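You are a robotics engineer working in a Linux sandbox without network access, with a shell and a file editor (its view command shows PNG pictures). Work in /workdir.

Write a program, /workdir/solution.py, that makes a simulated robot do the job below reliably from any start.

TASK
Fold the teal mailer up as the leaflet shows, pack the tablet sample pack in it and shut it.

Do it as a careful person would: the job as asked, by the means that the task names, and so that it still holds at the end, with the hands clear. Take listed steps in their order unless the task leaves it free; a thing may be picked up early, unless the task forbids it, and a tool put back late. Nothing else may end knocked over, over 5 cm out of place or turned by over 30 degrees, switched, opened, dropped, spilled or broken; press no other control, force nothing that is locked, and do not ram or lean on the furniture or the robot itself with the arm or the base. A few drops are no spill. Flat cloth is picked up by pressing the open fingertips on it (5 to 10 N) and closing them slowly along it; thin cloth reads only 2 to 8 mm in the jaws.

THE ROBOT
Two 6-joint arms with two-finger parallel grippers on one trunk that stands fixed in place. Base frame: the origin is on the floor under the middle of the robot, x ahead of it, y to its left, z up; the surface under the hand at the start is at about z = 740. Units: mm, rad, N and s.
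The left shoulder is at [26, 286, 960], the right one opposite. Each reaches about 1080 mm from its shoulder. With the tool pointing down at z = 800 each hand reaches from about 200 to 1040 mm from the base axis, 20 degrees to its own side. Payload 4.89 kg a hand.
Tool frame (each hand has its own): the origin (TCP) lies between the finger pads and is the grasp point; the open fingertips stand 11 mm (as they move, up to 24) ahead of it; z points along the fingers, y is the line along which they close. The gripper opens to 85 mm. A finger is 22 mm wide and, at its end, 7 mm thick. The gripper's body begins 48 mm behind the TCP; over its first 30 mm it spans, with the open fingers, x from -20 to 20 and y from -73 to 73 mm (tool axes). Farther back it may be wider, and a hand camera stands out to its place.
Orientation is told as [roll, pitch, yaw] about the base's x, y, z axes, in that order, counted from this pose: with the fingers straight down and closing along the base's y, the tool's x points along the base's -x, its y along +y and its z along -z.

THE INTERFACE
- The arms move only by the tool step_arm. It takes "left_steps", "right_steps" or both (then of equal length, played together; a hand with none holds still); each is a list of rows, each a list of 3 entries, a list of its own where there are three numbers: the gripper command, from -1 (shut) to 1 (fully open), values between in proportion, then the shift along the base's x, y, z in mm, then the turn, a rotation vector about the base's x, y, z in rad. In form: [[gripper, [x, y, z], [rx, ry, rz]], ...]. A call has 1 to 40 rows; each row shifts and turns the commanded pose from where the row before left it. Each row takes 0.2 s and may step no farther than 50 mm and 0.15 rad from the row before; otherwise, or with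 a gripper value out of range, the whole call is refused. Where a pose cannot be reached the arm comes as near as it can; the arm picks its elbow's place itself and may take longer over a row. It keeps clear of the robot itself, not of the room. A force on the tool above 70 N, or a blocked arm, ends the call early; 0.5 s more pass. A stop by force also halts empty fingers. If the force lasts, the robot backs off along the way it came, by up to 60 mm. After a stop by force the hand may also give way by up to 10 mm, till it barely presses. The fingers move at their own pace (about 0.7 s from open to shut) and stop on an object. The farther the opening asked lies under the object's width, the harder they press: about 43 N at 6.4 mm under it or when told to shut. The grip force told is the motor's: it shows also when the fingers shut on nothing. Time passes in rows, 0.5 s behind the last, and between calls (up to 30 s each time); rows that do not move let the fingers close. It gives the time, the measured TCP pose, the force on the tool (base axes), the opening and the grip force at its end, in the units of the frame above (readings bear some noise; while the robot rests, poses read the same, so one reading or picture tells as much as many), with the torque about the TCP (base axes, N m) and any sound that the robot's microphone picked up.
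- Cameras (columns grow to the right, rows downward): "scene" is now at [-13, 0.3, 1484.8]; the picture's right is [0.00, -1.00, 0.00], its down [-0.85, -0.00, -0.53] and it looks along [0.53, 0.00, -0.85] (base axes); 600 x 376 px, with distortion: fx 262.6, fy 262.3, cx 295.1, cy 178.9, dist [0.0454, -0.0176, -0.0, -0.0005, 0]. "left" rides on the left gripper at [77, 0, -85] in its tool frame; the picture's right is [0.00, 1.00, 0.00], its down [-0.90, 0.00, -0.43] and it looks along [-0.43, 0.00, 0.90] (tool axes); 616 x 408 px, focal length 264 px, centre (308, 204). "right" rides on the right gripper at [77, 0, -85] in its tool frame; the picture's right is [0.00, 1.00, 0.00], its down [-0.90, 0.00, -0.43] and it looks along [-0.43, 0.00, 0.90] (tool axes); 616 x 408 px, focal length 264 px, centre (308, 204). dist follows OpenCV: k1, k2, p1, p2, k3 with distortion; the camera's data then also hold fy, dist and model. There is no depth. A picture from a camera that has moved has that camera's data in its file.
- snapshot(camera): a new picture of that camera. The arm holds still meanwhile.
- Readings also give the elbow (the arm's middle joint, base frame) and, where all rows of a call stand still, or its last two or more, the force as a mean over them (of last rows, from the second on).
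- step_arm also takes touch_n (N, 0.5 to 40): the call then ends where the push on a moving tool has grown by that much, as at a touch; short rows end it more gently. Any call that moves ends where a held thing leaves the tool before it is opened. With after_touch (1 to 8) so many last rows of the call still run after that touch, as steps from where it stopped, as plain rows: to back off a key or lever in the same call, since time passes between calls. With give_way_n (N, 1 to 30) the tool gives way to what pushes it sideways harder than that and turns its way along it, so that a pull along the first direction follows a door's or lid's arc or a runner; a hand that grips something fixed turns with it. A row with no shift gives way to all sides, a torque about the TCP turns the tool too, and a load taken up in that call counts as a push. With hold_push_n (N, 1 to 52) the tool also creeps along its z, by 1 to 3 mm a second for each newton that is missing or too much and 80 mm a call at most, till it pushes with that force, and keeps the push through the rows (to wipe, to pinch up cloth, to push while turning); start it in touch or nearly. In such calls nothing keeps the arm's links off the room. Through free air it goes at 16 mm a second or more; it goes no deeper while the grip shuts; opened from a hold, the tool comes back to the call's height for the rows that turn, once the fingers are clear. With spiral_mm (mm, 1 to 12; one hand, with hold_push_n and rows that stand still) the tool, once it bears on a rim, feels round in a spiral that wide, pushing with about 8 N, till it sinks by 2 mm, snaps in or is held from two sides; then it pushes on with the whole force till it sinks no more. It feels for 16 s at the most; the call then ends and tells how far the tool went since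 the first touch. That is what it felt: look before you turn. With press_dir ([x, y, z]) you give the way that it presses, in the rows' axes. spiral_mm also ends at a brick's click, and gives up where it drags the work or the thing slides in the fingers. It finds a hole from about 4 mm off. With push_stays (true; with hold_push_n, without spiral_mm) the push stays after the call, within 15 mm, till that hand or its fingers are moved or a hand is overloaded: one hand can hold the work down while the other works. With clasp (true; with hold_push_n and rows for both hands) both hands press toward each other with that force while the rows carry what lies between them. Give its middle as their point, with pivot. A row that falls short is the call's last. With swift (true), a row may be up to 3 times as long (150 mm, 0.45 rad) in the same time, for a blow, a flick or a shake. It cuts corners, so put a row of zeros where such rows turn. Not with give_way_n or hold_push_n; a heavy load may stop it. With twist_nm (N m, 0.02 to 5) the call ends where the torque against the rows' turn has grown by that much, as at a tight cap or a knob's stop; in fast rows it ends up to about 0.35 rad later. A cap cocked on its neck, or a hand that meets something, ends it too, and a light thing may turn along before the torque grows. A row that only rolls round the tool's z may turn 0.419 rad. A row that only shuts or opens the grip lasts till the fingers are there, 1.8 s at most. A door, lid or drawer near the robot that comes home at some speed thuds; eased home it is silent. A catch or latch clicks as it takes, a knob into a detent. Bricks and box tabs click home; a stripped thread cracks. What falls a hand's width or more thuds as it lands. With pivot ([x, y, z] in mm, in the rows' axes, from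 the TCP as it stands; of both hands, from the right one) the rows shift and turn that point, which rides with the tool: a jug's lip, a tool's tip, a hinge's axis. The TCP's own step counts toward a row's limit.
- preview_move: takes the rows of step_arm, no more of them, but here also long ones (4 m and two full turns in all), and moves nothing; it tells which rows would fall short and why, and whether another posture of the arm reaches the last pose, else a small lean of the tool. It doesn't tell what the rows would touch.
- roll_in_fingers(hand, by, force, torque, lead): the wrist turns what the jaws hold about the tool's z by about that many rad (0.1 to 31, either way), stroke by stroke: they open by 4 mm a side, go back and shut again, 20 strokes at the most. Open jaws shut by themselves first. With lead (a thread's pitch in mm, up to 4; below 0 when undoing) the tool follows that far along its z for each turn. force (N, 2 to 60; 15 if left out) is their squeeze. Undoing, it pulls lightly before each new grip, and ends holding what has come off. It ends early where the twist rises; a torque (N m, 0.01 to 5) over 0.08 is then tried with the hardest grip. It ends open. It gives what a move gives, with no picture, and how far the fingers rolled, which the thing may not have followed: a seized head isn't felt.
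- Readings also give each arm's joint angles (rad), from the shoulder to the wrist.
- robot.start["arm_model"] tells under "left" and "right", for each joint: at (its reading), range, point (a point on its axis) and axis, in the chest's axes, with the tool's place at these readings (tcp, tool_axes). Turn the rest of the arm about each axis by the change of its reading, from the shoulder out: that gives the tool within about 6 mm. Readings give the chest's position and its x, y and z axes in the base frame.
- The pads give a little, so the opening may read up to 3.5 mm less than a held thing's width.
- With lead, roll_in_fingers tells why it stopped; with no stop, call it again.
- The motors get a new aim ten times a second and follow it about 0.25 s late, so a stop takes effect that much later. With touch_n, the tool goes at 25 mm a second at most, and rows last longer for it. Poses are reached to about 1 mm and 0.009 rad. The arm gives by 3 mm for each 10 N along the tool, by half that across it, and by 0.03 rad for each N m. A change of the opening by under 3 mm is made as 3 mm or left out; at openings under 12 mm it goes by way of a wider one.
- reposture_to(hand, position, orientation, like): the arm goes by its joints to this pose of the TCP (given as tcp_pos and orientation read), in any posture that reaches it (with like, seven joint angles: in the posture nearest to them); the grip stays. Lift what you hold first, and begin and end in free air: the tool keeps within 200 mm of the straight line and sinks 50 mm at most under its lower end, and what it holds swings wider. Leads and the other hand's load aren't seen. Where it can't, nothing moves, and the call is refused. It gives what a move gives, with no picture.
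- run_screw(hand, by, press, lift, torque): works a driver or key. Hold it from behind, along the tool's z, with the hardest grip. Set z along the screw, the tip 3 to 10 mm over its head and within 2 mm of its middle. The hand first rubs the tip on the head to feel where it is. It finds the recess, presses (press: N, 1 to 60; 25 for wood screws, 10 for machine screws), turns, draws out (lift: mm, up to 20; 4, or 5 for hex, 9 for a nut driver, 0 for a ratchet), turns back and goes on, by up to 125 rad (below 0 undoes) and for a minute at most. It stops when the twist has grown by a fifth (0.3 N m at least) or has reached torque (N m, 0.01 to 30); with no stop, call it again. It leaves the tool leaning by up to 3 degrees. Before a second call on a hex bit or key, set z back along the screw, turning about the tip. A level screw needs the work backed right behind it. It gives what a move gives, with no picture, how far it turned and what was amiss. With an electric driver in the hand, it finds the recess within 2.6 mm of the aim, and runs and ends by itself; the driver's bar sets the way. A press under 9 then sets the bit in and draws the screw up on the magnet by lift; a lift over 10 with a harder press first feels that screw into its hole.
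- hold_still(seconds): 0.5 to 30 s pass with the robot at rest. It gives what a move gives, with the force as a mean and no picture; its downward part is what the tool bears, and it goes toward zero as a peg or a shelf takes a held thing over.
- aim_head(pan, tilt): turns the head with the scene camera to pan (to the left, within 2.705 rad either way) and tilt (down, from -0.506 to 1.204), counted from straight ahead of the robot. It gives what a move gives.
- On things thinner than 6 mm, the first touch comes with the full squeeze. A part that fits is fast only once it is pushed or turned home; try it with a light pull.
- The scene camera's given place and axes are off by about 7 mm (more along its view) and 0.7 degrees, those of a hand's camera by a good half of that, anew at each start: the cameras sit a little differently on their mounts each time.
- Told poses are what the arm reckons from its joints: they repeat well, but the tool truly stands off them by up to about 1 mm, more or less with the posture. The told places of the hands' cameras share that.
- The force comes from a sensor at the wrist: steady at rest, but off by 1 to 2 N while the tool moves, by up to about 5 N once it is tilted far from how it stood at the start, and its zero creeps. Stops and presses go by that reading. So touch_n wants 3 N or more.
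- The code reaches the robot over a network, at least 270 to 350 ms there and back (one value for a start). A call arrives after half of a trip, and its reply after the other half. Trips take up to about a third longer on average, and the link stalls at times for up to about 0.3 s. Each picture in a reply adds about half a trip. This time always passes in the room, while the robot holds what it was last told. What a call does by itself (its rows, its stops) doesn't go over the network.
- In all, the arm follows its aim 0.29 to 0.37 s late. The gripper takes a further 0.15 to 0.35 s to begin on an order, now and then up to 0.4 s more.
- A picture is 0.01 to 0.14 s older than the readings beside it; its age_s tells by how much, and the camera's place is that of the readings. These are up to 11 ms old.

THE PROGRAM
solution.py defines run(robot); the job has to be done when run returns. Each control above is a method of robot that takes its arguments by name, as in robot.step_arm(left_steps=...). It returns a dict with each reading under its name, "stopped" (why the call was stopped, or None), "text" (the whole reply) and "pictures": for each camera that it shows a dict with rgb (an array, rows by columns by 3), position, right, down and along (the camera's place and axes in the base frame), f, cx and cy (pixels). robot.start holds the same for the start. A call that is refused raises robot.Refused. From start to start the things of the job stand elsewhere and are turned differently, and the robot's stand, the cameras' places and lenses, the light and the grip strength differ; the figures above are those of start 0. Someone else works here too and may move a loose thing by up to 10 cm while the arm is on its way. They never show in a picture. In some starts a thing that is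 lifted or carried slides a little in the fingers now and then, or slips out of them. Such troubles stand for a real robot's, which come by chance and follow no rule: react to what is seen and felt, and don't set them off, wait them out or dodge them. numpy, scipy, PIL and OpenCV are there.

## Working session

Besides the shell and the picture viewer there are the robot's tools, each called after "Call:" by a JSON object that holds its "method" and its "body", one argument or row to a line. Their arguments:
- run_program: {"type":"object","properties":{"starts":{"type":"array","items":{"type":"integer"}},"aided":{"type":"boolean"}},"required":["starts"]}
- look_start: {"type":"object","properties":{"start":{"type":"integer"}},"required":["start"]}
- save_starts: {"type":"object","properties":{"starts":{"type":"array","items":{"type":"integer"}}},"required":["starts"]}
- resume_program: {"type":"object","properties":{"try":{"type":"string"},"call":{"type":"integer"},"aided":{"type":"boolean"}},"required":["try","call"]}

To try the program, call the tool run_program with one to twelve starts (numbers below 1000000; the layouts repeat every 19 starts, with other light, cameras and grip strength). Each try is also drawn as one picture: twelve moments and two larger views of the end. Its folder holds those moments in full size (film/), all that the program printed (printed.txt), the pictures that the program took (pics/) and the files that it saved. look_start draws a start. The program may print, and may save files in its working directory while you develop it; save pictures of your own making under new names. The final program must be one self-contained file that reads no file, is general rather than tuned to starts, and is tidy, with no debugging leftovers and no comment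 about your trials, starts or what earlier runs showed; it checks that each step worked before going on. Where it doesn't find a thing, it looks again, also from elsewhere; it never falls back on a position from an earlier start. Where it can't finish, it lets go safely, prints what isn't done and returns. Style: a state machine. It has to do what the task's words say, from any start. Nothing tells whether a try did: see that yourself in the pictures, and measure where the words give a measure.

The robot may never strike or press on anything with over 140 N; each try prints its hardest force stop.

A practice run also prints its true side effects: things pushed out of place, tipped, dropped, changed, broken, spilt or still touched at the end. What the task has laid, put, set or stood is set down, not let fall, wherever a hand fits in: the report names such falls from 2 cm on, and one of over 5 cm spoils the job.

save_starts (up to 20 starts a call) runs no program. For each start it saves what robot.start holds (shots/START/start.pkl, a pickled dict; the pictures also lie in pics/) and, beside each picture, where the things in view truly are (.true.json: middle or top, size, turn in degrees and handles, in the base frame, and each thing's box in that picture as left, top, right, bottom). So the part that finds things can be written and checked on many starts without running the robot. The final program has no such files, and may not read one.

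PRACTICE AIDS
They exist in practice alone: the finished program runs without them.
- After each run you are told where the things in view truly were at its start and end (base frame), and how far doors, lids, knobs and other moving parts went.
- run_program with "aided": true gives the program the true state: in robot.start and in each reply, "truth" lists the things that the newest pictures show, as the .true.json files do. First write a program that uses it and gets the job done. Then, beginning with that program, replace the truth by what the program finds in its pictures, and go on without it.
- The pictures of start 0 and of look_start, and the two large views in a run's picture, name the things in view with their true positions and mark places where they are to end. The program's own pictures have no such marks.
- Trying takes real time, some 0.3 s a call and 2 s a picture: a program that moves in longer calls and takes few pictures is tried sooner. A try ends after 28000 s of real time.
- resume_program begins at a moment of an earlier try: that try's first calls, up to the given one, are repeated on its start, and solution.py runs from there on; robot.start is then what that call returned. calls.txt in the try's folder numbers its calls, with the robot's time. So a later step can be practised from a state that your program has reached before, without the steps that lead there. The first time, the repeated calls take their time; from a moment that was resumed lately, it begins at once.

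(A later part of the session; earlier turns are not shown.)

```bash
cd /workdir; cat parts/motion.py; cat parts/aid.py; cat tmp/show.sh tmp/sub.py
```

```text
import re
from collections import Counter, namedtuple
from contextlib import suppress

import cv2
import numpy as np
from scipy.linalg import block_diag
from scipy.spatial.transform import Rotation

HANDS = ("left", "right")
X, Y, Z = np.eye(3)
TOOL_DOWN = np.diag([-1.0, 1.0, -1.0])
OPEN = 85.0
STIFFNESS = 2.3            # N for each mm that a hand is told to go into a surface
FAST, STEADY, SLOW, CREEP = 50.0, 20.0, 8.0, 3.0   # mm a row
MOST_CALLS = 16            # for one move


class Trouble(Exception):
    """A step did not go as planned."""


def sin(degrees):
    return np.sin(np.radians(degrees))


def cos(degrees):
    return np.cos(np.radians(degrees))


def vec(*values):
    return np.array(values, float)


def unit(v):
    return np.asarray(v, float) / np.linalg.norm(v)


def turn(axis, degrees):
    return cv2.Rodrigues(np.radians(degrees) * np.asarray(axis, float))[0]


def wrap(degrees):
    return (degrees + 180.0) % 360.0 - 180.0


def steps(first, last, most):
    """Evenly spaced values from first to last, no farther apart than most."""
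    return np.linspace(first, last, int(np.ceil(abs(last - first) / most)) + 1)


def leaning(toward, degrees):
    """The direction of a tool that points down with its wrist leaning toward a side."""
    return -sin(degrees) * unit(toward) - cos(degrees) * Z


def fingertip_reach(opening):
    """How far the fingertips stand ahead of the TCP."""
    return np.sqrt(57.5 ** 2 - (opening / 2 - 5.7) ** 2) - 33.6


Pose = namedtuple("Pose", "tcp axes opening pace")


class Frame:
    """An upright frame on the table; poses of the hands are given in it."""

    def __init__(self, origin, yaw):
        self.origin, self.yaw, self.axes = np.array(origin, float), wrap(yaw), turn(Z, yaw)

    def point(self, local):
        return self.origin + np.asarray(local, float) @ self.axes.T

    def local(self, point):
        return (np.asarray(point, float) - self.origin) @ self.axes

    def near(self, frame, distance, degrees):
        return np.linalg.norm(frame.origin - self.origin) < distance and abs(wrap(frame.yaw - self.yaw)) < degrees

    def tips(self, point, along, camera, opening=0.0, pace=FAST, finger=None, against=None):
        """The pose with the middle between the fingertips at point.

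        finger: the pad's end of the finger on that side is at point instead.
        against: the shut fingertips touch a surface with this normal at point.
        """
        z = unit(along)
        x = unit(camera - z * np.dot(camera, z))
        y = np.cross(z, x)
        tip = np.array(point, float)
        if finger is not None:
            tip -= y * np.sign(y @ finger) * opening / 2
        if against is not None:
            tip += against * (11 * abs(x @ against) + (7 + opening / 2) * abs(y @ against))
        tcp = self.point(tip - z * fingertip_reach(opening))
        return Pose(tcp, self.axes @ np.column_stack([x, y, z]), opening, pace)


def shifted(pose, by, pace=None, opening=None):
    return Pose(pose.tcp + by, pose.axes, pose.opening if opening is None else opening, pace or pose.pace)


class Arms:
    """Turns lists of poses into rows of step_arm and keeps the commanded poses."""

    FREE_YAW = {"left": -30.0, "right": 30.0}   # the middle of each wrist's range

    def __init__(self, robot):
        self.robot, self.reading, self.clicks = robot, robot.start, 0
        self.pose = {hand: self.measured(hand) for hand in HANDS}

    def read(self, reading):
        self.reading = reading
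        self.clicks += (reading.get("heard") or "").count("click")

    def measured(self, hand):
        axes = Rotation.from_euler("xyz", self.reading[hand + "_orientation"]).as_matrix() @ TOOL_DOWN
        return Pose(np.array(self.reading[hand + "_tcp_pos"], float), axes, min(OPEN, self.width(hand)), FAST)

    def width(self, hand):
        return self.reading[hand + "_gripper_width"]

    def squeeze(self, hand):
        return self.reading[hand + "_grip_force"]

    def force(self, hand):
        return np.array(self.reading[hand + "_contact_force"], float)

    def lean_and_yaw(self, hand, axes):
        """Splits an orientation into a lean from straight down and a yaw within the wrist's range."""
        axis = np.cross(-Z, axes[:, 2])
        lean = axis / max(np.linalg.norm(axis), 1e-9) * np.arccos(np.clip(-axes[2, 2], -1, 1))
        flat = cv2.Rodrigues(-lean)[0] @ axes @ TOOL_DOWN
        middle = self.FREE_YAW[hand]
        return np.append(lean, np.radians(middle + wrap(np.degrees(np.arctan2(flat[1, 0], flat[0, 0])) - middle)))

    def refine(self, hand, way):
        """One pose for each row of the way."""
        poses, last = [], self.pose[hand]
        for pose in way:
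            a, b = self.lean_and_yaw(hand, last.axes), self.lean_and_yaw(hand, pose.axes)
            lean, yaw = np.linalg.norm(b[:2] - a[:2]), abs(b[3] - a[3])
            tilt = max(np.linalg.norm(a[:2]), np.linalg.norm(b[:2]))
            swing = np.sqrt(lean ** 2 + yaw ** 2 + 2 * lean * yaw * np.sin(tilt / 2))
            count = max(1, np.linalg.norm(pose.tcp - last.tcp) / (pose.pace * 0.999), swing / 0.149)
            for share in np.linspace(0, 1, int(np.ceil(count)) + 1)[1:]:
                angles = a + share * (b - a)
                axes = cv2.Rodrigues(angles[:3])[0] @ turn(Z, np.degrees(angles[3])) @ TOOL_DOWN
                poses.append(pose._replace(tcp=last.tcp + share * (pose.tcp - last.tcp), axes=axes))
            last = pose
        return poses

    def rows(self, hand, poses):
        rows = []
        for pose in poses:
            last, self.pose[hand] = self.pose[hand], pose
            rows.append([float(2 * pose.opening / OPEN - 1), (pose.tcp - last.tcp).tolist(),
                         Rotation.from_matrix(pose.axes @ last.axes.T).as_rotvec().tolist()])
        return rows

    def move(self, ways, holding=None):
        """Plays the ways, {hand: poses}, together. holding names a hand that must keep its load."""
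        goals = {hand: self.refine(hand, way or [self.pose[hand]]) for hand, way in ways.items()}
        for _ in range(MOST_CALLS):
            todo = {hand: self.refine(hand, own) for hand, own in goals.items()}
            count = min(40, max(map(len, todo.values())))
            poses = {hand: (own + (own[-1:] or [self.pose[hand]]) * count)[:count] for hand, own in todo.items()}
            self.read(self.robot.step_arm(**{hand + "_steps": self.rows(hand, own) for hand, own in poses.items()}))
            if self.reading["stopped"]:
                ends, done = dict(self.pose), self.follow_stop(poses, holding)
                goals = {hand: todo.get(hand, [])[done:] or [ends[hand]] for hand in HANDS}
            else:
                done = self.follow_shortfall(poses)
                goals = {hand: own[max(1, done + len(own) - len(todo[hand])):] for hand, own in goals.items()}
            if not any(goals.values()):
                return
        raise Trouble("the hands do not get to their poses")

    def follow_stop(self, poses, holding):
        """Gives the count of rows that were played before a stop; both hands go on from where they stand."""
        stop = self.reading["stopped"]
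        done = int(re.search(r"row (\d+)|$", stop).group(1) or 1) - 1
        for hand in HANDS:
            self.pose[hand] = self.measured(hand)._replace(opening=(poses[hand][done] if hand in poses else self.pose[hand]).opening)
        if "left the tool" not in stop or holding and holding + " hand" in stop:
            raise Trouble(stop)
        return done

    def follow_shortfall(self, poses):
        """Gives the count of rows that were played: a call ends at the first that an arm does not quite reach."""
        short = {key.split()[0]: text for key, text in self.reading.items() if "out of reach" in key}
        done = min([int(re.search(r"\d+", text).group()) for text in short.values()] + list(map(len, poses.values())))
        for hand, own in poses.items():
            self.pose[hand] = self.measured(hand)._replace(opening=own[done - 1].opening) if hand in short else own[done - 1]
            if np.linalg.norm(self.pose[hand].tcp - own[done - 1].tcp) > 45:
                raise Trouble("the %s hand does not reach" % hand)
        return done

    def wait(self, seconds):
        self.read(self.robot.hold_still(seconds=seconds))
from job import *
import pickle,time,traceback
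np.set_printoptions(precision=1,suppress=True,linewidth=200)
SH={'front':'F','back':'B','lid':'lid','tuck':'tuck'}
def short(n): return SH.get(n) or n[0].upper()+''.join(w[0] for w in n.split()[1:])
TN={'front':'front wall','back':'back wall','tuck':'tuck flap','lid':'lid'}
for h in HANDS:
    for a,b in(('front ear',)*2,('back ear',)*2,('wing','lid wing'),('outer','outer wall'),('top','wall top'),('inner','inner wall')): TN[h+' '+a]=h+' '+b
def note(*a):
    with open('log.txt','a') as f: print(*a,file=f)
class Spy:
    MOST=480
    def __init__(s,robot): s.robot=robot; s.start=robot.start; s.Refused=robot.Refused; s.n=0; s.t=0; s.shots={}; s.T={t['name']:t for t in robot.start.get('truth',[])}
    def __getattr__(s,name):
        def call(**k):
            if s.n>s.MOST or s.t>Dev.LIMIT: note('CUT OFF'); raise KeyboardInterrupt
            try: r=getattr(s.robot,name)(**k)
            finally: s.n+=1
            s.t=r.get('t',s.t); new={t['name']:t for t in r.get('truth',[])}
            if name=='snapshot': s.shots[k['camera']]=s.n; s.T.update(new)
            else: s.T=new
            extra={a:b for a,b in r.items() if not a.startswith(('left','right','chest','head')) and a not in('t','text','pictures','truth','taken') and b}
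            if extra: note('   #%d'%s.n,r.get('t'),str(extra)[:260])
            with open('texts.txt','a') as f: print('#%d'%s.n,name,r['text'][:1500],file=f)
            return r
        return call
    def angles(s): return {n:s.T['teal mailer '+v]['now'] for n,v in TN.items() if 'now' in s.T.get('teal mailer '+v,{})}
class DevSight(Sight):
    HELP=True
    def snap(s,cameras=CAMERAS):
        v=super().snap(cameras)
        for w in v: w.call=s.robot.shots[w.camera]
        return v
    def record(s,kind,views,**k):
        with open('looks.pkl','ab') as f: pickle.dump(dict(kind=kind,tag=s.tag,shots=[(v.camera,v.call) for v in views],state=s.state.copy(),fixed=list(s.fixed),mounts=s.mounts.copy(),weight=s.mount_weight,truth=dict(s.robot.T),**k),f)
    def calibrate(s,views):
        s.record('calibrate',views); super().calibrate(views)
    def note(s,st,found,missing,tag):
        t=s.robot.T.get('teal mailer'); A=s.robot.angles()
        if t:
            bad=' '.join('%s %.0f/%.0f'%(short(n),a,A[n]) for n,a in zip(s.model.names[1:],st[4:]) if n in A and abs(a-A[n])>4)
            note('      see',tag,Frame(st[:3],st[3]).local(t['centre'])[:2],round(wrap(t['yaw']-st[3]),1),found,missing,bad)
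        else: note('      see #%d'%s.robot.n,tag,st[:4],found,missing,' '.join('%s=%.0f'%(short(n),a) for n,a in zip(s.model.names[1:],st[4:]) if abs(a)>2))
    def look(s):
        doubts=list(s.doubts); before=s.state.copy(); t0=time.process_time(); failed=None
        try: super().look()
        except Trouble as e: failed=e
        after,s.state=s.state,before; s.record('look',s.views,doubts=doubts,after=after.copy(),cpu=time.process_time()-t0); s.state=after
        t=s.robot.T.get('teal mailer')
        if t and s.HELP:
            s.doubts=[]
            if failed or not s.box.near(Frame((*t['centre'][:2],s.state[2]),t['yaw']),4,2.5):
                note('      HELPED pose',failed); s.state[[0,1,3]]=*t['centre'][:2],t['yaw']
            for n,a in s.robot.angles().items():
                if abs(a-s.bend(n))>(8 if any(n in d[0] for d in doubts) else 25): note('      HELPED',n); s.expect({n:a})
        elif failed: raise failed
    def locate_pack(s):
        ok=super().locate_pack(); t=s.robot.T.get('tablet sample pack'); s.record('pack',s.views)
        note('      pack',ok,round(float(s.score),2),*((s.pack.local(t['centre']),round(wrap(2*(t['yaw']-s.pack.yaw))/2,1)) if t and ok else (s.pack.origin,round(s.pack.yaw)) if ok else ()))
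        return ok
class Dev(Job):
    STOP=None
    def __init__(s,r): super().__init__(r); s.sight=DevSight(r); s.sight.tag=''
    def save(s,tag):
        g=s.sight; fr=lambda f: f and (f.origin,f.yaw)
        d=dict(state=tuple(tag[1:].split()),box=fr(s.box),work=fr(s.work),holder=s.holder,presser=s.presser,pose={h:tuple(p) for h,p in s.arms.pose.items()},table=s.table and {k:(fr(v.frame),tuple(v.needs),v.score) if isinstance(v,Place) else v for k,v in vars(s.table).items()},sight=dict(state=g.state,mounts=g.mounts,mount_weight=g.mount_weight,fixed=g.fixed),pack=fr(g.pack))
        pickle.dump(d,open('at%d.pkl'%s.robot.n,'wb'))
    def load(s,path,n):
        d=pickle.load(open(path,'rb')); fr=lambda f: f and Frame(*f); s.robot.n=n
        s.box,s.work,s.holder,s.sight.pack=fr(d['box']),fr(d['work']),d['holder'],fr(d['pack']); s.arms.pose={h:Pose(*p) for h,p in d['pose'].items()}
        s.table=Table.__new__(Table); vars(s.table).update({k:Place(fr(v[0]),Needs(*v[1]),v[2]) if k in('back','sides') else v for k,v in d['table'].items()}); vars(s.sight).update(d['sight']); s.presser=d.get('presser','right' if d['state']==('shut',) else None); return s.resumed(d['state'])
    def resumed(s,state): s.look(); return state
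    def log(s,tag):
        a=s.arms; r=s.robot; t=r.T.get('teal mailer')
        if tag[0]=='=': s.sight.tag=tag; s.save(tag); tag+=' #%d'%r.n
        if not s.box: return note(tag)
        note('%5.1f %-9s'%(r.t,tag),*['%s%s w%.0f'%(h[0],str(np.round(a.force(h)@s.box.axes).astype(int).tolist()).replace(' ',''),a.width(h)) for h in HANDS],*([np.round(s.box.local(t['centre'])).astype(int),round(wrap(t['yaw']-s.box.yaw)),round(t['tilt'])] if t else []),' '.join('%s=%.0f'%(short(k),v) for k,v in r.angles().items() if abs(v)>1.5))
        if s.STOP and tag.startswith(s.STOP) or r.t>s.LIMIT: raise KeyboardInterrupt
    LIMIT=900
RESUME=None
def run(robot):
    j=Dev(Spy(robot))
    try: j.run(*([j.load(*RESUME)] if RESUME else []))
    except KeyboardInterrupt: pass
    except Exception: note(traceback.format_exc()); raise
#!/bin/bash
# show.sh run start from to [width]
sed -n "/${3:-.}/,/${4:-ZZZ}/p" /workdir/runs/$1_start$2/log.txt | sed -E 's/,? ?"(left|right) joints allow[^]]*\]//g; s/,? ?"(left|right) joints allow.*//' | grep -v '{}$' | sed -E "s/  +/ /g; s/\[ /[/g; s/'//g; s/; the commanded pose is now the measured one//" | cut -c1-${5:-170}
def sub(path,*pairs):
    s=open(path).read()
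    for a,b in pairs:
        assert s.count(a)==1,(path,a,s.count(a)); s=s.replace(a,b)
    open(path,'w').write(s)
def between(path,a,b,new):
    s=open(path).read(); i=s.index(a); j=s.index(b,i) if b else len(s); open(path,'w').write(s[:i]+new+s[j:])
```

```bash
cd /workdir; grep -H TROUBLE runs/030_*/log.txt | cut -c1-260; grep -H inside runs/030_*/log.txt | cut -c1-90; for s in 3 5 2; do echo "--- $s"; tmp/show.sh 030 $s =shut ZZZ 230; done
```

```text
runs/030_start11/log.txt:457.0 TROUBLE the pack is not between the fingers l[3,0,6] w40 r[1,-8,28] w0 [0 0 1] 0 0 F=90 B=89 Lbe=90 Lo=90 Lt=93 Li=86 Ro=90 Rt=93 Ri=86
runs/030_start11/log.txt:495.1 TROUBLE stopped in row 7 (left hand): the held thing left the tool; the commanded pose is now the measured one l[1,0,-1] w41 r[1,0,3] w0 [0 0 1] 0 0 F=90 B=90 Lbe=90 Lo=90 Lt=93 Li=86 Ro=90 Rt=93
runs/030_start13/log.txt:554.2 TROUBLE the tuck flap is not held bent l[0,-1,2] w31 r[2,-1,26] w0 [1 0 1] 0 0 F=90 B=91 tuck=115 lid=27 Lw=96 Lo=90 Lt=93 Li=86 Rw=96 Ro=90 Rt=94 Ri=85
runs/030_start7/log.txt: 47.7 TROUBLE stopped in row 3 (right hand): the force on the tool passed its limit at 70 N (the readings are from after the stop); the commanded pose is now the measured one l[1,0,0] w0 r[1,0,3] w86 [-3  6  1] -1 0 
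runs/030_start7/log.txt: 68.9 TROUBLE stopped in row 3 (right hand): the force on the tool passed its limit at 70 N (the readings are from after the stop); the commanded pose is now the measured one l[0,0,0] w0 r[1,0,3] w86 [-2  7  1] -1 0 
runs/030_start11/log.txt:544.3 inside [-2. -1.  3.] l[1,0,-1] w0 r[-1,-1,0] w0 [ 1 -1  1] 
runs/030_start13/log.txt:429.9 inside [2. 1. 3.] l[1,0,-1] w0 r[-1,-1,-1] w0 [0 0 1] 0 0 F
runs/030_start14/log.txt:398.4 inside [ 1. -1.  3.] l[4,-1,0] w0 r[-1,1,-1] w0 [ 0 -1  1] 
runs/030_start15/log.txt:447.6 inside [ 2. -1.  3.] l[-1,0,0] w0 r[-2,0,-1] w0 [-1 -2  1] 
runs/030_start17/log.txt:432.2 inside [0. 2. 3.] l[-1,-1,-1] w0 r[1,0,0] w0 [ 0 -1  1] 0 0
runs/030_start2/log.txt:419.3 inside [ 1. -2.  3.] l[2,1,-1] w0 r[1,-1,0] w0 [0 0 1] 1 0 F
runs/030_start3/log.txt:426.0 inside [9. 1. 3.] l[0,-1,1] w0 r[0,-1,0] w0 [ 0 -1  1] -1 0 
runs/030_start4/log.txt:406.9 inside [2. 2. 3.] l[-1,0,1] w0 r[1,0,0] w0 [ 0 -2  1] 0 0 F=
runs/030_start5/log.txt:411.9 inside [ 1. -1.  3.] l[3,0,0] w0 r[0,1,1] w0 [1 0 1] -1 0 F=
runs/030_start6/log.txt:428.6 inside [4. 1. 3.] l[1,-1,1] w0 r[0,0,0] w0 [0 0 1] 1 0 F=90 
runs/030_start7/log.txt:478.7 inside [-1. -3.  3.] l[0,0,1] w0 r[-1,1,0] w0 [1 0 1] -1 0 F
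runs/030_start8/log.txt:417.4 inside [1. 0. 3.] l[0,0,0] w0 r[0,0,0] w0 [ 1 -1  1] 0 0 F=9
--- 3
528.1 =shut #245 l[-1,-1,2] w0 r[0,-1,17] w0 [0 -1 1] 0 0 F=90 B=89 tuck=45 lid=-9 Lw=93 Lo=90 Lt=92 Li=87 Rbe=90 Rw=97 Ro=90 Rt=94 Ri=86
543.4 cornered l[1,-3,6] w31 r[1,0,17] w0 [0 -1 1] 0 0 F=90 B=91 tuck=102 lid=28 Lw=93 Lo=90 Lt=92 Li=87 Rbe=90 Rw=97 Ro=90 Rt=94 Ri=86
543.4 squeeze 2.0 l[1,-3,6] w31 r[1,0,17] w0 [0 -1 1] 0 0 F=90 B=91 tuck=102 lid=28 Lw=93 Lo=90 Lt=92 Li=87 Rbe=90 Rw=97 Ro=90 Rt=94 Ri=86
545.7 entered l[-2,-1,2] w31 r[0,0,16] w0 [0 -1 1] 0 0 F=90 B=90 tuck=108 lid=67 Lw=93 Lo=90 Lt=92 Li=87 Rbe=90 Rw=97 Ro=90 Rt=94 Ri=86
545.7 squeeze 1.7 l[-2,-1,2] w31 r[0,0,16] w0 [0 -1 1] 0 0 F=90 B=90 tuck=108 lid=67 Lw=93 Lo=90 Lt=92 Li=87 Rbe=90 Rw=97 Ro=90 Rt=94 Ri=86
549.4 down l[2,0,2] w34 r[1,-1,16] w0 [0 -1 1] 0 0 F=89 B=91 tuck=92 lid=88 Lw=93 Lo=90 Lt=92 Li=87 Rbe=90 Rw=97 Ro=90 Rt=94 Ri=86
557.5 shut l[0,0,-1] w34 r[1,-1,17] w0 [0 -1 1] 0 0 F=89 B=91 tuck=92 lid=88 Lw=93 Lo=90 Lt=92 Li=87 Rbe=90 Rw=97 Ro=90 Rt=94 Ri=86
 see 1 [-0.3 -0.3] -0.2 582 28 tuck 86/92
565.0 =shut #256 l[0,0,2] w0 r[0,-1,0] w0 [0 0 1] 0 0 F=89 B=91 tuck=92 lid=88 Lw=93 Lo=90 Lt=92 Li=87 Rbe=90 Rw=97 Ro=90 Rt=94 Ri=86
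--- 5
514.2 =shut #234 l[2,0,-1] w0 r[-2,1,21] w0 [0 0 2] 0 0 F=90 B=89 tuck=38 lid=-6 Lw=96 Lo=90 Lt=93 Li=86 Rbe=90 Rw=95 Ro=90 Rt=94 Ri=86
529.5 cornered l[0,-2,4] w30 r[-1,1,19] w0 [0 0 1] 0 0 F=90 B=91 tuck=109 lid=27 Lw=96 Lo=90 Lt=93 Li=86 Rbe=90 Rw=95 Ro=90 Rt=94 Ri=86
529.5 squeeze 1.3 l[0,-2,4] w30 r[-1,1,19] w0 [0 0 1] 0 0 F=90 B=91 tuck=109 lid=27 Lw=96 Lo=90 Lt=93 Li=86 Rbe=90 Rw=95 Ro=90 Rt=94 Ri=86
531.8 entered l[2,-4,0] w31 r[-1,1,19] w0 [0 0 1] 0 0 F=90 B=91 tuck=113 lid=68 Lw=96 Lo=90 Lt=93 Li=86 Rbe=90 Rw=95 Ro=90 Rt=94 Ri=86
531.8 squeeze 2.2 l[2,-4,0] w31 r[-1,1,19] w0 [0 0 1] 0 0 F=90 B=91 tuck=113 lid=68 Lw=96 Lo=90 Lt=93 Li=86 Rbe=90 Rw=95 Ro=90 Rt=94 Ri=86
535.5 down l[1,0,3] w34 r[0,1,19] w0 [0 0 1] 0 0 F=89 B=91 tuck=91 lid=89 Lw=96 Lo=90 Lt=93 Li=86 Rbe=90 Rw=95 Ro=90 Rt=94 Ri=86
543.6 shut l[0,0,0] w34 r[0,0,19] w0 [0 0 1] 0 0 F=89 B=91 tuck=91 lid=89 Lw=96 Lo=90 Lt=93 Li=86 Rbe=90 Rw=95 Ro=90 Rt=94 Ri=86
 see 1 [0.2 0.4] -0.3 560 31 tuck 86/91
551.2 =shut #245 l[2,0,-1] w0 r[-1,0,1] w0 [0 0 1] 0 0 F=89 B=91 tuck=91 lid=89 Lw=96 Lo=90 Lt=93 Li=86 Rbe=90 Rw=95 Ro=90 Rt=94 Ri=86
--- 2
523.7 =shut #228 l[2,1,-1] w0 r[2,-2,19] w0 [0 1 1] 1 0 F=90 B=89 tuck=37 lid=-5 Lw=96 Lo=90 Lt=92 Li=87 Rbe=90 Rw=95 Ro=90 Rt=94 Ri=86
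 #230 539.2 {stopped: stopped in row 5 (left hand): the held thing left the tool, stopped in row 5 (left hand): the held thing left the tool; the commanded pose is now the measured one}
540.9 cornered l[-2,-2,4] w30 r[6,-3,23] w0 [0 1 1] 1 0 F=90 B=91 tuck=113 lid=29 Lw=96 Lo=90 Lt=92 Li=87 Rbe=90 Rw=95 Ro=90 Rt=93 Ri=86
540.9 squeeze 1.5 l[-2,-2,4] w30 r[6,-3,23] w0 [0 1 1] 1 0 F=90 B=91 tuck=113 lid=29 Lw=96 Lo=90 Lt=92 Li=87 Rbe=90 Rw=95 Ro=90 Rt=93 Ri=86
543.3 entered l[-1,-2,-1] w31 r[5,-3,23] w0 [0 1 1] 1 0 F=90 B=91 tuck=114 lid=69 Lw=96 Lo=90 Lt=92 Li=87 Rbe=90 Rw=95 Ro=90 Rt=93 Ri=86
543.3 squeeze 3.5 l[-1,-2,-1] w31 r[5,-3,23] w0 [0 1 1] 1 0 F=90 B=91 tuck=114 lid=69 Lw=96 Lo=90 Lt=92 Li=87 Rbe=90 Rw=95 Ro=90 Rt=93 Ri=86
547.1 down l[0,1,2] w34 r[5,-2,23] w0 [0 1 1] 1 0 F=90 B=91 tuck=88 lid=91 Lw=96 Lo=90 Lt=92 Li=87 Rbe=90 Rw=95 Ro=90 Rt=93 Ri=86
555.2 shut l[1,1,-1] w34 r[5,-3,23] w0 [0 1 1] 1 0 F=90 B=91 tuck=88 lid=91 Lw=96 Lo=90 Lt=92 Li=87 Rbe=90 Rw=95 Ro=90 Rt=93 Ri=86
 see 1 [0.1 0.3] 0.8 572 18 lid 86/91
562.9 =shut #240 l[1,1,-1] w0 r[1,-1,-1] w0 [0 0 1] 1 0 F=90 B=91 tuck=88 lid=91 Lw=96 Lo=90 Lt=92 Li=87 Rbe=90 Rw=95 Ro=90 Rt=93 Ri=86
```

```bash
cd /workdir; tmp/show.sh 030 7 =slide_blank =front_wall 250; ls runs/030_start3 runs/030_start3/film
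```

```text
 35.8 =slide_blank #20 l[0,0,0] w0 r[-1,1,1] w0 [0 0 1] -1 0 
 see 1 [0.5 -0.3] -0.9 462 44 
 #26 47.7 {stopped: stopped in row 3 (right hand): the force on the tool passed its limit at 70 N (the readings are from after the stop), stops so far: 1, the hardest at 70 N, stopped in row 3 (right hand): the forc
 47.7 TROUBLE stopped in row 3 (right hand): the force on the tool passed its limit at 70 N (the readings are from after the stop) l[1,0,0] w0 r[1,0,3] w86 [-3 6 1] -1 0 
 #27 49.4 {stops so far: 1, the hardest at 70 N}
 #28 50.9 {stops so far: 1, the hardest at 70 N}
 #29 53.5 {stops so far: 1, the hardest at 70 N}
 #30 57.1 {stops so far: 1, the hardest at 70 N}
 see 1 [-0.1 -0.1] -1.0 658 12 
 57.1 =slide_blank #33 l[0,0,0] w0 r[0,1,0] w0 [0 0 2] -1 0 
 #34 62.8 {stops so far: 1, the hardest at 70 N}
 see 1 [0. -0.4] -1.0 459 31 
 #38 67.5 {stops so far: 1, the hardest at 70 N}
 #39 68.9 {stopped: stopped in row 3 (right hand): the force on the tool passed its limit at 70 N (the readings are from after the stop), stops so far: 2, the hardest at 70 N, stopped in row 3 (right hand): the forc
 68.9 TROUBLE stopped in row 3 (right hand): the force on the tool passed its limit at 70 N (the readings are from after the stop) l[0,0,0] w0 r[1,0,3] w86 [-2 7 1] -1 0 
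 #40 70.5 {stops so far: 2, the hardest at 70 N}
 #41 72.0 {stops so far: 2, the hardest at 70 N}
 #42 74.7 {stops so far: 2, the hardest at 70 N}
 #43 78.2 {stops so far: 2, the hardest at 70 N}
 see 1 [0.1 0.3] -0.9 653 13 
 78.2 =slide_blank #46 l[0,-1,1] w0 r[-1,1,0] w0 [0 0 1] -1 0 
 #47 83.4 {stops so far: 2, the hardest at 70 N}
 see 1 [0.1 0.2] -0.8 460 30 
 #51 87.9 {stops so far: 2, the hardest at 70 N}
 #52 89.3 {stops so far: 2, the hardest at 70 N}
 89.3 slid l[0,0,0] w0 r[1,-5,15] w86 [3 -15 1] 0 0 
 #53 93.4 {stops so far: 2, the hardest at 70 N}
 see 1 [-0.2 0.1] -1.0 665 13 
 93.4 =park_pack #56 l[0,0,0] w0 r[-1,0,0] w0 [0 0 1] -1 0 
 pack True 1.74 [-1.7 -1.4 14. ] 1.0
 93.4 margin 20 25 [670. 130. 740.] l[0,0,0] w0 r[-1,0,0] w0 [0 0 1] -1 0 
 93.4 =slide_blank #56 l[0,0,0] w0 r[-1,0,0] w0 [0 0 1] -1 0 
 #57 99.4 {stops so far: 2, the hardest at 70 N}
 see 1 [-0. -0.] -1.0 470 30 
 #61 103.9 {stops so far: 2, the hardest at 70 N}
 #62 105.1 {stops so far: 2, the hardest at 70 N}
105.1 slid l[0,0,0] w0 r[2,-6,18] w86 [1 -8 1] 0 0 
 #63 109.1 {stops so far: 2, the hardest at 70 N}
 see 1 [0.2 0.3] -1.1 664 15 
109.1 =park_pack #66 l[0,-1,0] w0 r[0,0,0] w0 [0 0 1] -1 0 
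 pack True 1.76 [-1.1 -1.4 14. ] 2.0
109.1 margin 20 25 [670. 130. 740.] l[0,-1,0] w0 r[0,0,0] w0 [0 0 1] -1 0 
109.1 =front_wall #66 l[0,-1,0] w0 r[0,0,0] w0 [0 0 1] -1 0 
runs/030_start3:
at0.pkl
at10.pkl
at111.pkl
at130.pkl
at140.pkl
at157.pkl
at181.pkl
at198.pkl
at20.pkl
at214.pkl
at231.pkl
at245.pkl
at256.pkl
at31.pkl
at49.pkl
at60.pkl
at79.pkl
at92.pkl
calls.txt
film
film.png
log.txt
looks.pkl
pics
printed.txt
solution.py
texts.txt

runs/030_start3/film:
00_0s.png
01_34s.png
02_70s.png
03_111s.png
04_172s.png
05_249s.png
06_297s.png
07_354s.png
08_406s.png
09_456s.png
10_507s.png
11_566s.png
```

```bash
cd /workdir; grep -H -E " slid |=slide_blank" runs/0{28,29,30}_*/log.txt | cut -c1-160; sed -n '/^#25 /,/^#27 /p' runs/030_start7/texts.txt | cut -c1-400 | head -70; grep -n -E "^ *(2[3-7]|5[0-2])\b" runs/030_start7/calls.txt | cut -c1-900
```

```text
runs/029_start10/log.txt: 33.8 =slide_blank #20 l[-1,0,0] w0 r[0,0,0] w0 [-1  0  1] 1 0 
runs/029_start10/log.txt: 47.2 slid      l[3,-3,10] w86 r[0,0,0] w0 [ 24 -24   1] -3 0 
runs/029_start10/log.txt: 51.1 =slide_blank #30 l[-1,0,0] w0 r[0,0,0] w0 [-1  0  1] 1 0 
runs/029_start10/log.txt: 63.1 slid      l[4,-2,10] w86 r[0,0,0] w0 [ 8 -6  1] -1 0 
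runs/030_start3/log.txt: 34.3 =slide_blank #20 l[-1,-1,1] w0 r[-1,-1,-1] w0 [-1  0  1] 0 0 
runs/030_start3/log.txt: 44.9 slid      l[-1,-5,10] w86 r[-1,-1,0] w0 [ 0 -9  1] -1 0 
runs/030_start7/log.txt: 35.8 =slide_blank #20 l[0,0,0] w0 r[-1,1,1] w0 [0 0 1] -1 0 
runs/030_start7/log.txt: 57.1 =slide_blank #33 l[0,0,0] w0 r[0,1,0] w0 [0 0 2] -1 0 
runs/030_start7/log.txt: 78.2 =slide_blank #46 l[0,-1,1] w0 r[-1,1,0] w0 [0 0 1] -1 0 
runs/030_start7/log.txt: 89.3 slid      l[0,0,0] w0 r[1,-5,15] w86 [  3 -15   1] 0 0 
runs/030_start7/log.txt: 93.4 =slide_blank #56 l[0,0,0] w0 r[-1,0,0] w0 [0 0 1] -1 0 
runs/030_start7/log.txt:105.1 slid      l[0,0,0] w0 r[2,-6,18] w86 [ 1 -8  1] 0 0 
#25 step_arm t: 46.4
left_tcp_pos: [470.5, -5.1, 1063.1]
left_orientation: [-0.314, -0.002, -0.003]
left_contact_force: [-0.1, -0.3, 0.1]
left_ft_torque: [0.04, -0.01, 0.02]
left_gripper_width: 0.0
left_grip_force: 20.3
left_joint angles: [0.456, 0.108, 0.0, 1.731, 1.983, 1.29, 0.471]
left_elbow: [97.9, 394.1, 1382.9]
right_tcp_pos: [476.4, -175.6, 753.5]
right_orientation: [0.0, 0.0, 1.274]
right_contact_force: [-2.9, -1.2, 13.2]
right_ft_torque: [-0.02, 0.07, 0.0]
right_gripper_width: 85.5
right_grip_force: 0.7
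right_joint angles: [0.25, 0.447, 0.0, 2.217, 2.663, 1.569, -1.025]
right_elbow: [236.0, -368.1, 1342.9]
right joints allow a turn about the tool's z of: [4.014, -1.92]
chest position: [-0.1, 0.1, 959.9]
chest axes: [[1.0, 0.0, 0.0003], [0.0, 1.0, 0.0], [-0.0003, 0.0, 1.0]]
head pan, tilt: [-0.162, 0.988]
#26 step_arm t: 47.7
left_tcp_pos: [470.7, -5.1, 1063.0]
left_orientation: [-0.314, -0.002, -0.003]
left_contact_force: [-0.5, -0.4, 0.0]
left_ft_torque: [0.05, -0.07, 0.06]
left_gripper_width: 0.0
left_grip_force: 20.4
left_joint angles: [0.456, 0.108, 0.0, 1.731, 1.983, 1.29, 0.471]
left_elbow: [97.9, 394.1, 1382.9]
right_tcp_pos: [492.4, -176.0, 753.4]
right_orientation: [0.01, 0.0, 1.276]
right_contact_force: [-0.3, -0.8, 3.1]
right_ft_torque: [0.04, -0.03, 0.0]
right_gripper_width: 85.5
right_grip_force: 0.5
right_joint angles: [0.237, 0.466, 0.0, 2.173, 2.628, 1.566, -1.038]
right_elbow: [243.9, -368.0, 1339.9]
right joints allow a turn about the tool's z of: [4.014, -1.92]
chest position: [-0.0, 0.1, 959.9]
chest axes: [[1.0, 0.0, 0.0001], [0.0, 1.0, 0.0], [-0.0001, 0.0, 1.0]]
head pan, tilt: [-0.162, 0.988]
stops so far: 1, the hardest at 70 N
stopped in row 3 (right hand): the force on the tool passed its limit at 70 N (the readings are from after the stop); the commanded pose is now the measured one
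#27 step_arm t: 49.4
23:23 42.4 s snapshot
24:24 42.9 s snapshot
25:25 46.4 s step_arm
26:26 47.7 s step_arm
27:27 49.4 s step_arm
50:50 84.6 s snapshot
51:51 87.9 s step_arm
52:52 89.3 s step_arm
```

```bash
cd /workdir; cat parts/plan.py; tmp/show.sh 030 11 '=pack' '=wing' 250
```

```text
from vision import *

PLATFORM = 170.0                   # the robot's own stand ends here
MIDDLE = vec(0, 45, 0)             # of the flat blank
BLANK_PARTS = [[(-210, -57), (-141, -111), (141, -111), (210, -57), (210, 57), (141, 109), (-141, 109), (-210, 57)],
               [(-127, 109), (127, 109), (127, 200), (70, 268), (-70, 268), (-127, 200)]]
FRONT_ROOM = [(-100, -180), (100, -180), (100, 0), (-100, 0)]

# What a stage of the work needs, in the mailer's frame: the outline of all that moves, that of what moves as low as
# the pack, the points that must lie on the table, and where the left and the right wrist go.
Needs = namedtuple("Needs", "room low feet left right")
BACK_NEEDS = Needs(room=[(-306, -21), (-153, -102), (66, -115), (207, -51), (290, 100), (290, 220), (231, 292), (165, 315),
                         (-12, 320), (-75, 264), (-306, 21)],
                   low=[(-213, -51), (-51, -81), (207, -51), (198, 255), (-75, 264), (-132, 201), (-213, 51)],
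                   feet=[(-205, -55), (-205, 55), (130, -55), (130, 60), (0, 220)],
                   left=[(-36, -56), (-234, 0), (-119, -70)], right=[(0, 375), (210, 386), (350, 210), (290, 5), (-20, 85)])
SIDE_NEEDS = Needs(room=[(-405, 0), (-363, -90), (-243, -195), (243, -195), (363, -90), (405, 0), (369, 33), (252, 129),
                         (-180, 156), (-366, 156)],
                   low=[(-339, -12), (-243, -102), (243, -102), (339, 0), (228, 111), (-294, 123), (-339, 12)],
                   feet=[(-130, -55), (-130, 55), (130, -55), (130, 55)],
                   left=[(-368, -90), (-434, 0), (-405, 150), (0, -220), (0, 250)], right=[(368, -90), (434, 0), (412, 90)])
FRONT_NEEDS = Needs(room=BLANK_PARTS[0][:5] + [(127, 190), (70, 256), (-70, 256), (-127, 190), (-210, 57)], low=FRONT_ROOM,
                    feet=[(-70, -125), (70, -125), (70, 55), (-70, 55)], left=[(0, 164)], right=[(0, -195)])
Place = namedtuple("Place", "frame needs score")


def mirrored(needs):
    room, low, feet, left, right = ([(-u, v) for u, v in points] for points in needs)
    return Needs(room, low, feet, right, left)


def front_hand(box):
    """The hand that raises the front wall."""
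    return "right" if box.axes[1, 1] > 0 else "left"


def border(corners, spacing=15):
    """Points all along a polygon that lies on the table."""
    corners = [(*corner, 0) for corner in corners]
    return np.array(between(corners + corners[:1], spacing))


def depth(mask):
    """The distance from each cell to the edge of a mask; negative outside it."""
    inside, outside = (cv2.distanceTransform(m.astype(np.uint8), cv2.DIST_L2, 5) for m in (mask, ~mask))
    return CELL * (inside - outside)


def disc(radius):
    return cv2.getStructuringElement(cv2.MORPH_ELLIPSE, (2 * int(radius / CELL) + 1,) * 2)


def lookup(field, points):
    cells = np.clip(np.round(on_grid(points)).astype(int), 0, np.array(field.shape[::-1]) - 1)
    return field[cells[..., 1], cells[..., 0]]


def least(field, points, yaw):
    """For each cell, the least of a field over these points of a frame that stands on the cell."""
    cells = np.round((points @ turn(Z, yaw).T)[:, :2] / CELL).astype(int)
    half = np.abs(cells).max()
    kernel = np.zeros((2 * half + 1,) * 2, np.uint8)
    kernel[cells[:, 1] + half, cells[:, 0] + half] = 1
    return cv2.erode(field, kernel, borderType=cv2.BORDER_CONSTANT, borderValue=-1000)


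def glide(first, last):
    """Frames from one to the other; the blank turns about its middle."""
    keys = [(*first.point(MIDDLE), 4 * first.yaw), (*last.point(MIDDLE), 4 * (first.yaw + wrap(last.yaw - first.yaw)))]
    keys[1] = keys[1][:3] + (keys[1][3] + 1e-6,)
    return [Frame(key[:3] - turn(Z, key[3] / 4) @ MIDDLE, key[3] / 4) for key in between(keys, 20)[1:]]


class Table:
    """A map of the table: support is the distance from its edge, room that from the things on it."""

    def __init__(self, sight, views):
        self.level, self.outline = sight.state[2], sight.model.points[sight.model.cut][::3]
        solids = sight.model.faces(sight.state) + [pack_corners(sight.pack)]
        around = np.linalg.norm(GRID - sight.box.point(MIDDLE)[:2], axis=-1) < 220
        wood, brown = np.zeros((2, *around.shape), bool)
        for view in views:
            above = view.from_above(self.level)
            r, g, b = np.moveaxis(np.log(cv2.GaussianBlur(above, (0, 0), 0.7) + 5), -1, 0)
            tone = np.dstack([r - g, g - b, g])
            tone -= np.median(tone[around & is_wood(above)], 0)
            even = np.hypot(*np.gradient(cv2.GaussianBlur(tone[..., 2] + tone[..., 0], (0, 0), 1.5))) < 0.03
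            wood |= even & ((tone > (-0.06, -0.12, -0.45)) & (tone < (0.09, 0.25, 0.3))).all(-1) & (tone[..., 0] + 0.15 * tone[..., 2] > -0.08)
            brown |= (tone[..., :2].sum(-1) > -0.2) & (np.abs(tone[..., 0] - 0.4 * tone[..., 1]) < 0.14) & (tone[..., 2] > -1.3)
        ours = cv2.dilate(views[0].shadow(solids, self.level), disc(15)) > 0
        _, parts = cv2.connectedComponents(cv2.morphologyEx(wood.astype(np.uint8), cv2.MORPH_OPEN, disc(10)), connectivity=4)
        top = np.isin(parts, parts[(depth(ours) > -30) & (parts > 0)])
        top = painted(top.shape, [np.argwhere(top)[:, ::-1]]) > 0
        self.support = depth(top) + 2 * CELL
        things = ~brown & ~ours & (self.support > 12)
        things = cv2.morphologyEx(things.astype(np.uint8), cv2.MORPH_OPEN, np.ones((3, 3), np.uint8)) > 0
        self.room = depth(~things & (GRID[..., 0] > PLATFORM))
        right, left = (self.work_place(needs, Frame((420, -90, 0), -90)) for needs in (BACK_NEEDS, mirrored(BACK_NEEDS)))
        self.back_hand, self.back = ("left", left) if left.score > right.score + 10 else ("right", right)
        self.sides = self.work_place(SIDE_NEEDS, Frame(self.back.frame.point((0, 70, 0)), self.back.frame.yaw))

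    def best(self, score, yaws):
        """The frame at which score(yaw), a map, is highest, and that score."""
        maps = np.array([score(yaw) for yaw in yaws])
        index, row, column = np.unravel_index(maps.argmax(), maps.shape)
        return Frame((*GRID[row, column], self.level), yaws[index]), maps.max()

    def work_place(self, needs, ideal, yaws=range(-135, -39, 5)):
        """The place nearest to an ideal frame where the mailer has room for a stage and both hands reach it."""
        def lack(values, wanted):
            return np.maximum(wanted - values, 0) ** 2

        def score(yaw):
            cost = lack(least(self.room, border(needs.room), yaw), 32) / 15
            cost += lack(least(self.support, border(needs.feet), yaw), 17) / 40
            for hand, shoulder in SHOULDERS.items():
                for wrist in getattr(needs, hand):
                    reach = np.linalg.norm(GRID + (turn(Z, yaw) @ (*wrist, 0))[:2] - shoulder, axis=-1)
                    cost += (lack(reach, 315) + lack(-reach, -870)) / 10
            return -cost - 0.03 * np.linalg.norm(GRID - ideal.origin[:2], axis=-1) - 0.4 * abs(yaw - ideal.yaw)

        frame, value = self.best(score, yaws)
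        return Place(frame, needs, value)

    def front_place(self, box):
        """Where the flat blank is to lie while its front wall is raised: where it is, unless that is out of reach."""
        needs = FRONT_NEEDS if front_hand(box) == "right" else mirrored(FRONT_NEEDS)
        reaches = [np.linalg.norm(box.point((*getattr(needs, hand)[0], 0))[:2] - SHOULDERS[hand]) for hand in HANDS]
        if min(reaches) > 260 and lookup(self.support, box.point(border(needs.feet))).min() > 0:
            return box
        return self.work_place(needs, box, [box.yaw]).frame

    def route(self, first, last):
        """Frames that slide the blank to an open spot, turn it there and slide it on."""
        def through(spot):
            a, b = (Frame(spot - f.axes @ MIDDLE, f.yaw) for f in (first, last))
            return glide(first, a) + glide(a, b) + glide(b, last)

        def cost(frames):
            room = lookup(self.room, np.array([f.point(self.outline) for f in frames])).min(1)
            support = lookup(self.support, np.array([f.origin for f in frames]))
            return (np.maximum(30 - room, 0) ** 2).sum() + (np.maximum(60 - support, 0) ** 2).sum() + 10 * len(frames)

        offsets = steps(-105, 105, 15)
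        return min((through(last.point(MIDDLE) + vec(x, y, 0)) for x in offsets for y in offsets), key=cost)

    def free_of(self, first, box):
        """The distance from all that the blank and the hands need on their way from the first frame, by box, on."""
        frames = [first] + glide(first, box) + self.route(box, self.back.frame)
        needed = [f.point(border(corners)) for f in frames for corners in BLANK_PARTS]
        needed += [f.point(border(BLANK_PARTS[0])) for f in glide(self.back.frame, self.sides.frame)]
        needed += [box.point(border(FRONT_ROOM))] + [place.frame.point(border(place.needs.low)) for place in (self.back, self.sides)]
        return depth(painted(GRID.shape, map(on_grid, needed)) == 0)

    def pack_margin(self, free, yaw):
        """A map of how much room a pack has to spare, with the hand that grips it."""
        pack = border([(-55, -26), (55, -26), (55, 26), (-55, 26)], 10)
        hand = border([(-90, -30), (-30, -65), (30, -65), (90, -30), (90, 30), (30, 65), (-30, 65), (-90, 30)])
        return np.min([least(free, pack, yaw), least(self.support, 0.6 * pack, yaw), least(self.room, hand, yaw)], 0)

    def pack_place(self, free, pack):
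        """A spot near the pack, left of the work place, where it is out of the way."""
        line = [lookup(self.room, pack.origin[:2] + share * (GRID - pack.origin[:2])) for share in steps(0, 1, 0.05)]
        detour = np.maximum(min(70, line[0].min()) - np.min(line, 0), 0) + 0.04 * np.linalg.norm(GRID - pack.origin[:2], axis=-1)
        detour += np.maximum(330 - np.linalg.norm(GRID - SHOULDERS["left"], axis=-1), 0)
        detour += np.maximum((GRID - self.sides.frame.origin[:2]) @ self.sides.frame.axes[:2, 0] + 180, 0)
        return self.best(lambda yaw: np.minimum(self.pack_margin(free, yaw), 25) - detour, pack.yaw + np.arange(-75, 91, 15))[0]
423.3 =pack #181 l[0,-1,17] w3 r[-1,0,0] w0 [0 -1 2] 0 0 F=90 B=89 Lfe=90 Lbe=90 Lo=90 Lt=93 Li=86 Rfe=90 Ro=90 Rt=93 Ri=86
 see 1 [0.3 -0.6] 0.1 450 24 
 pack True 1.34 [1. 6.6 14. ] -14.0
 pack True 1.72 [-0.1 0.6 14. ] 1.0
 pack True 1.7 [0.5 1.1 14. ] 0.0
 #195 455.4 {stopped: stopped in row 13 (left hand): the held thing left the tool, stopped in row 13 (left hand): the held thing left the tool; the commanded pose is now the measured one}
457.0 picked l[3,0,6] w40 r[1,-8,28] w0 [0 0 1] 0 0 F=90 B=89 Lbe=90 Lo=90 Lt=93 Li=86 Ro=90 Rt=93 Ri=86
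457.0 TROUBLE the pack is not between the fingers l[3,0,6] w40 r[1,-8,28] w0 [0 0 1] 0 0 F=90 B=89 Lbe=90 Lo=90 Lt=93 Li=86 Ro=90 Rt=93 Ri=86
 see 1 [1.3 -0. ] 0.4 583 24 
468.0 =pack #203 l[1,0,-1] w0 r[-1,0,1] w0 [1 0 1] 0 0 F=90 B=89 Lbe=90 Lo=90 Lt=93 Li=86 Rbe=90 Ro=90 Rt=93 Ri=86
 see 1 [1.5 0.2] 0.3 445 25 
 pack False 0.01
 pack True 1.73 [-2.2 0.4 14. ] 0.0
 pack True 1.68 [1. 0.7 14. ] 0.5
492.4 picked l[1,0,-2] w52 r[1,-4,28] w0 [0 0 1] 0 0 F=90 B=90 Lbe=90 Lo=90 Lt=93 Li=86 Ro=90 Rt=93
 #217 495.1 {stopped: stopped in row 7 (left hand): the held thing left the tool, stopped in row 7 (left hand): the held thing left the tool; the commanded pose is now the measured one}
495.1 TROUBLE stopped in row 7 (left hand): the held thing left the tool l[1,0,-1] w41 r[1,0,3] w0 [0 0 1] 0 0 F=90 B=90 Lbe=90 Lo=90 Lt=93 Li=86 Ro=90 Rt=93
 see 1 [1. -0.8] 0.3 581 29 
505.2 =pack #224 l[1,0,-1] w0 r[0,0,0] w0 [1 -1 1] 0 0 F=90 B=90 Lbe=90 Lo=90 Lt=93 Li=86 Rbe=90 Ro=90 Rt=93 Ri=87
 see 1 [1.3 -0.7] 0.3 442 28 
 pack True 1.34 [1.8 -0. 14. ] 3.0
 pack True 1.67 [1.1 0.5 14. ] 1.0
526.3 picked l[1,0,-3] w52 r[2,-4,28] w0 [1 0 1] 0 0 F=90 B=90 Lbe=90 Lo=90 Lt=93 Li=86 Ro=90 Rt=93 Ri=87
532.4 down l[1,0,-1] w52 r[2,-3,27] w0 [1 0 1] 0 0 F=90 B=89 lid=-3 Lbe=90 Lo=90 Lt=93 Li=86 Ro=90 Rt=93 Ri=87
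539.4 packed l[1,-1,-1] w0 r[1,-2,27] w0 [1 0 1] 0 0 F=90 B=89 Lbe=90 Lo=90 Lt=93 Li=86 Ro=90 Rt=93 Ri=87
 see 1 [1.4 -0.9] 0.5 588 21 
544.3 =pack #240 l[1,0,-1] w0 r[-1,-1,0] w0 [1 -1 1] 0 0 F=90 B=89 Lbe=90 Lo=90 Lt=93 Li=86 Rbe=90 Ro=90 Rt=93 Ri=87
544.3 inside [-2. -1. 3.] l[1,0,-1] w0 r[-1,-1,0] w0 [1 -1 1] 0 0 F=90 B=89 Lbe=90 Lo=90 Lt=93 Li=86 Rbe=90 Ro=90 Rt=93 Ri=87
544.3 =wing left #240 l[1,0,-1] w0 r[-1,-1,0] w0 [1 -1 1] 0 0 F=90 B=89 Lbe=90 Lo=90 Lt=93 Li=86 Rbe=90 Ro=90 Rt=93 Ri=87
```

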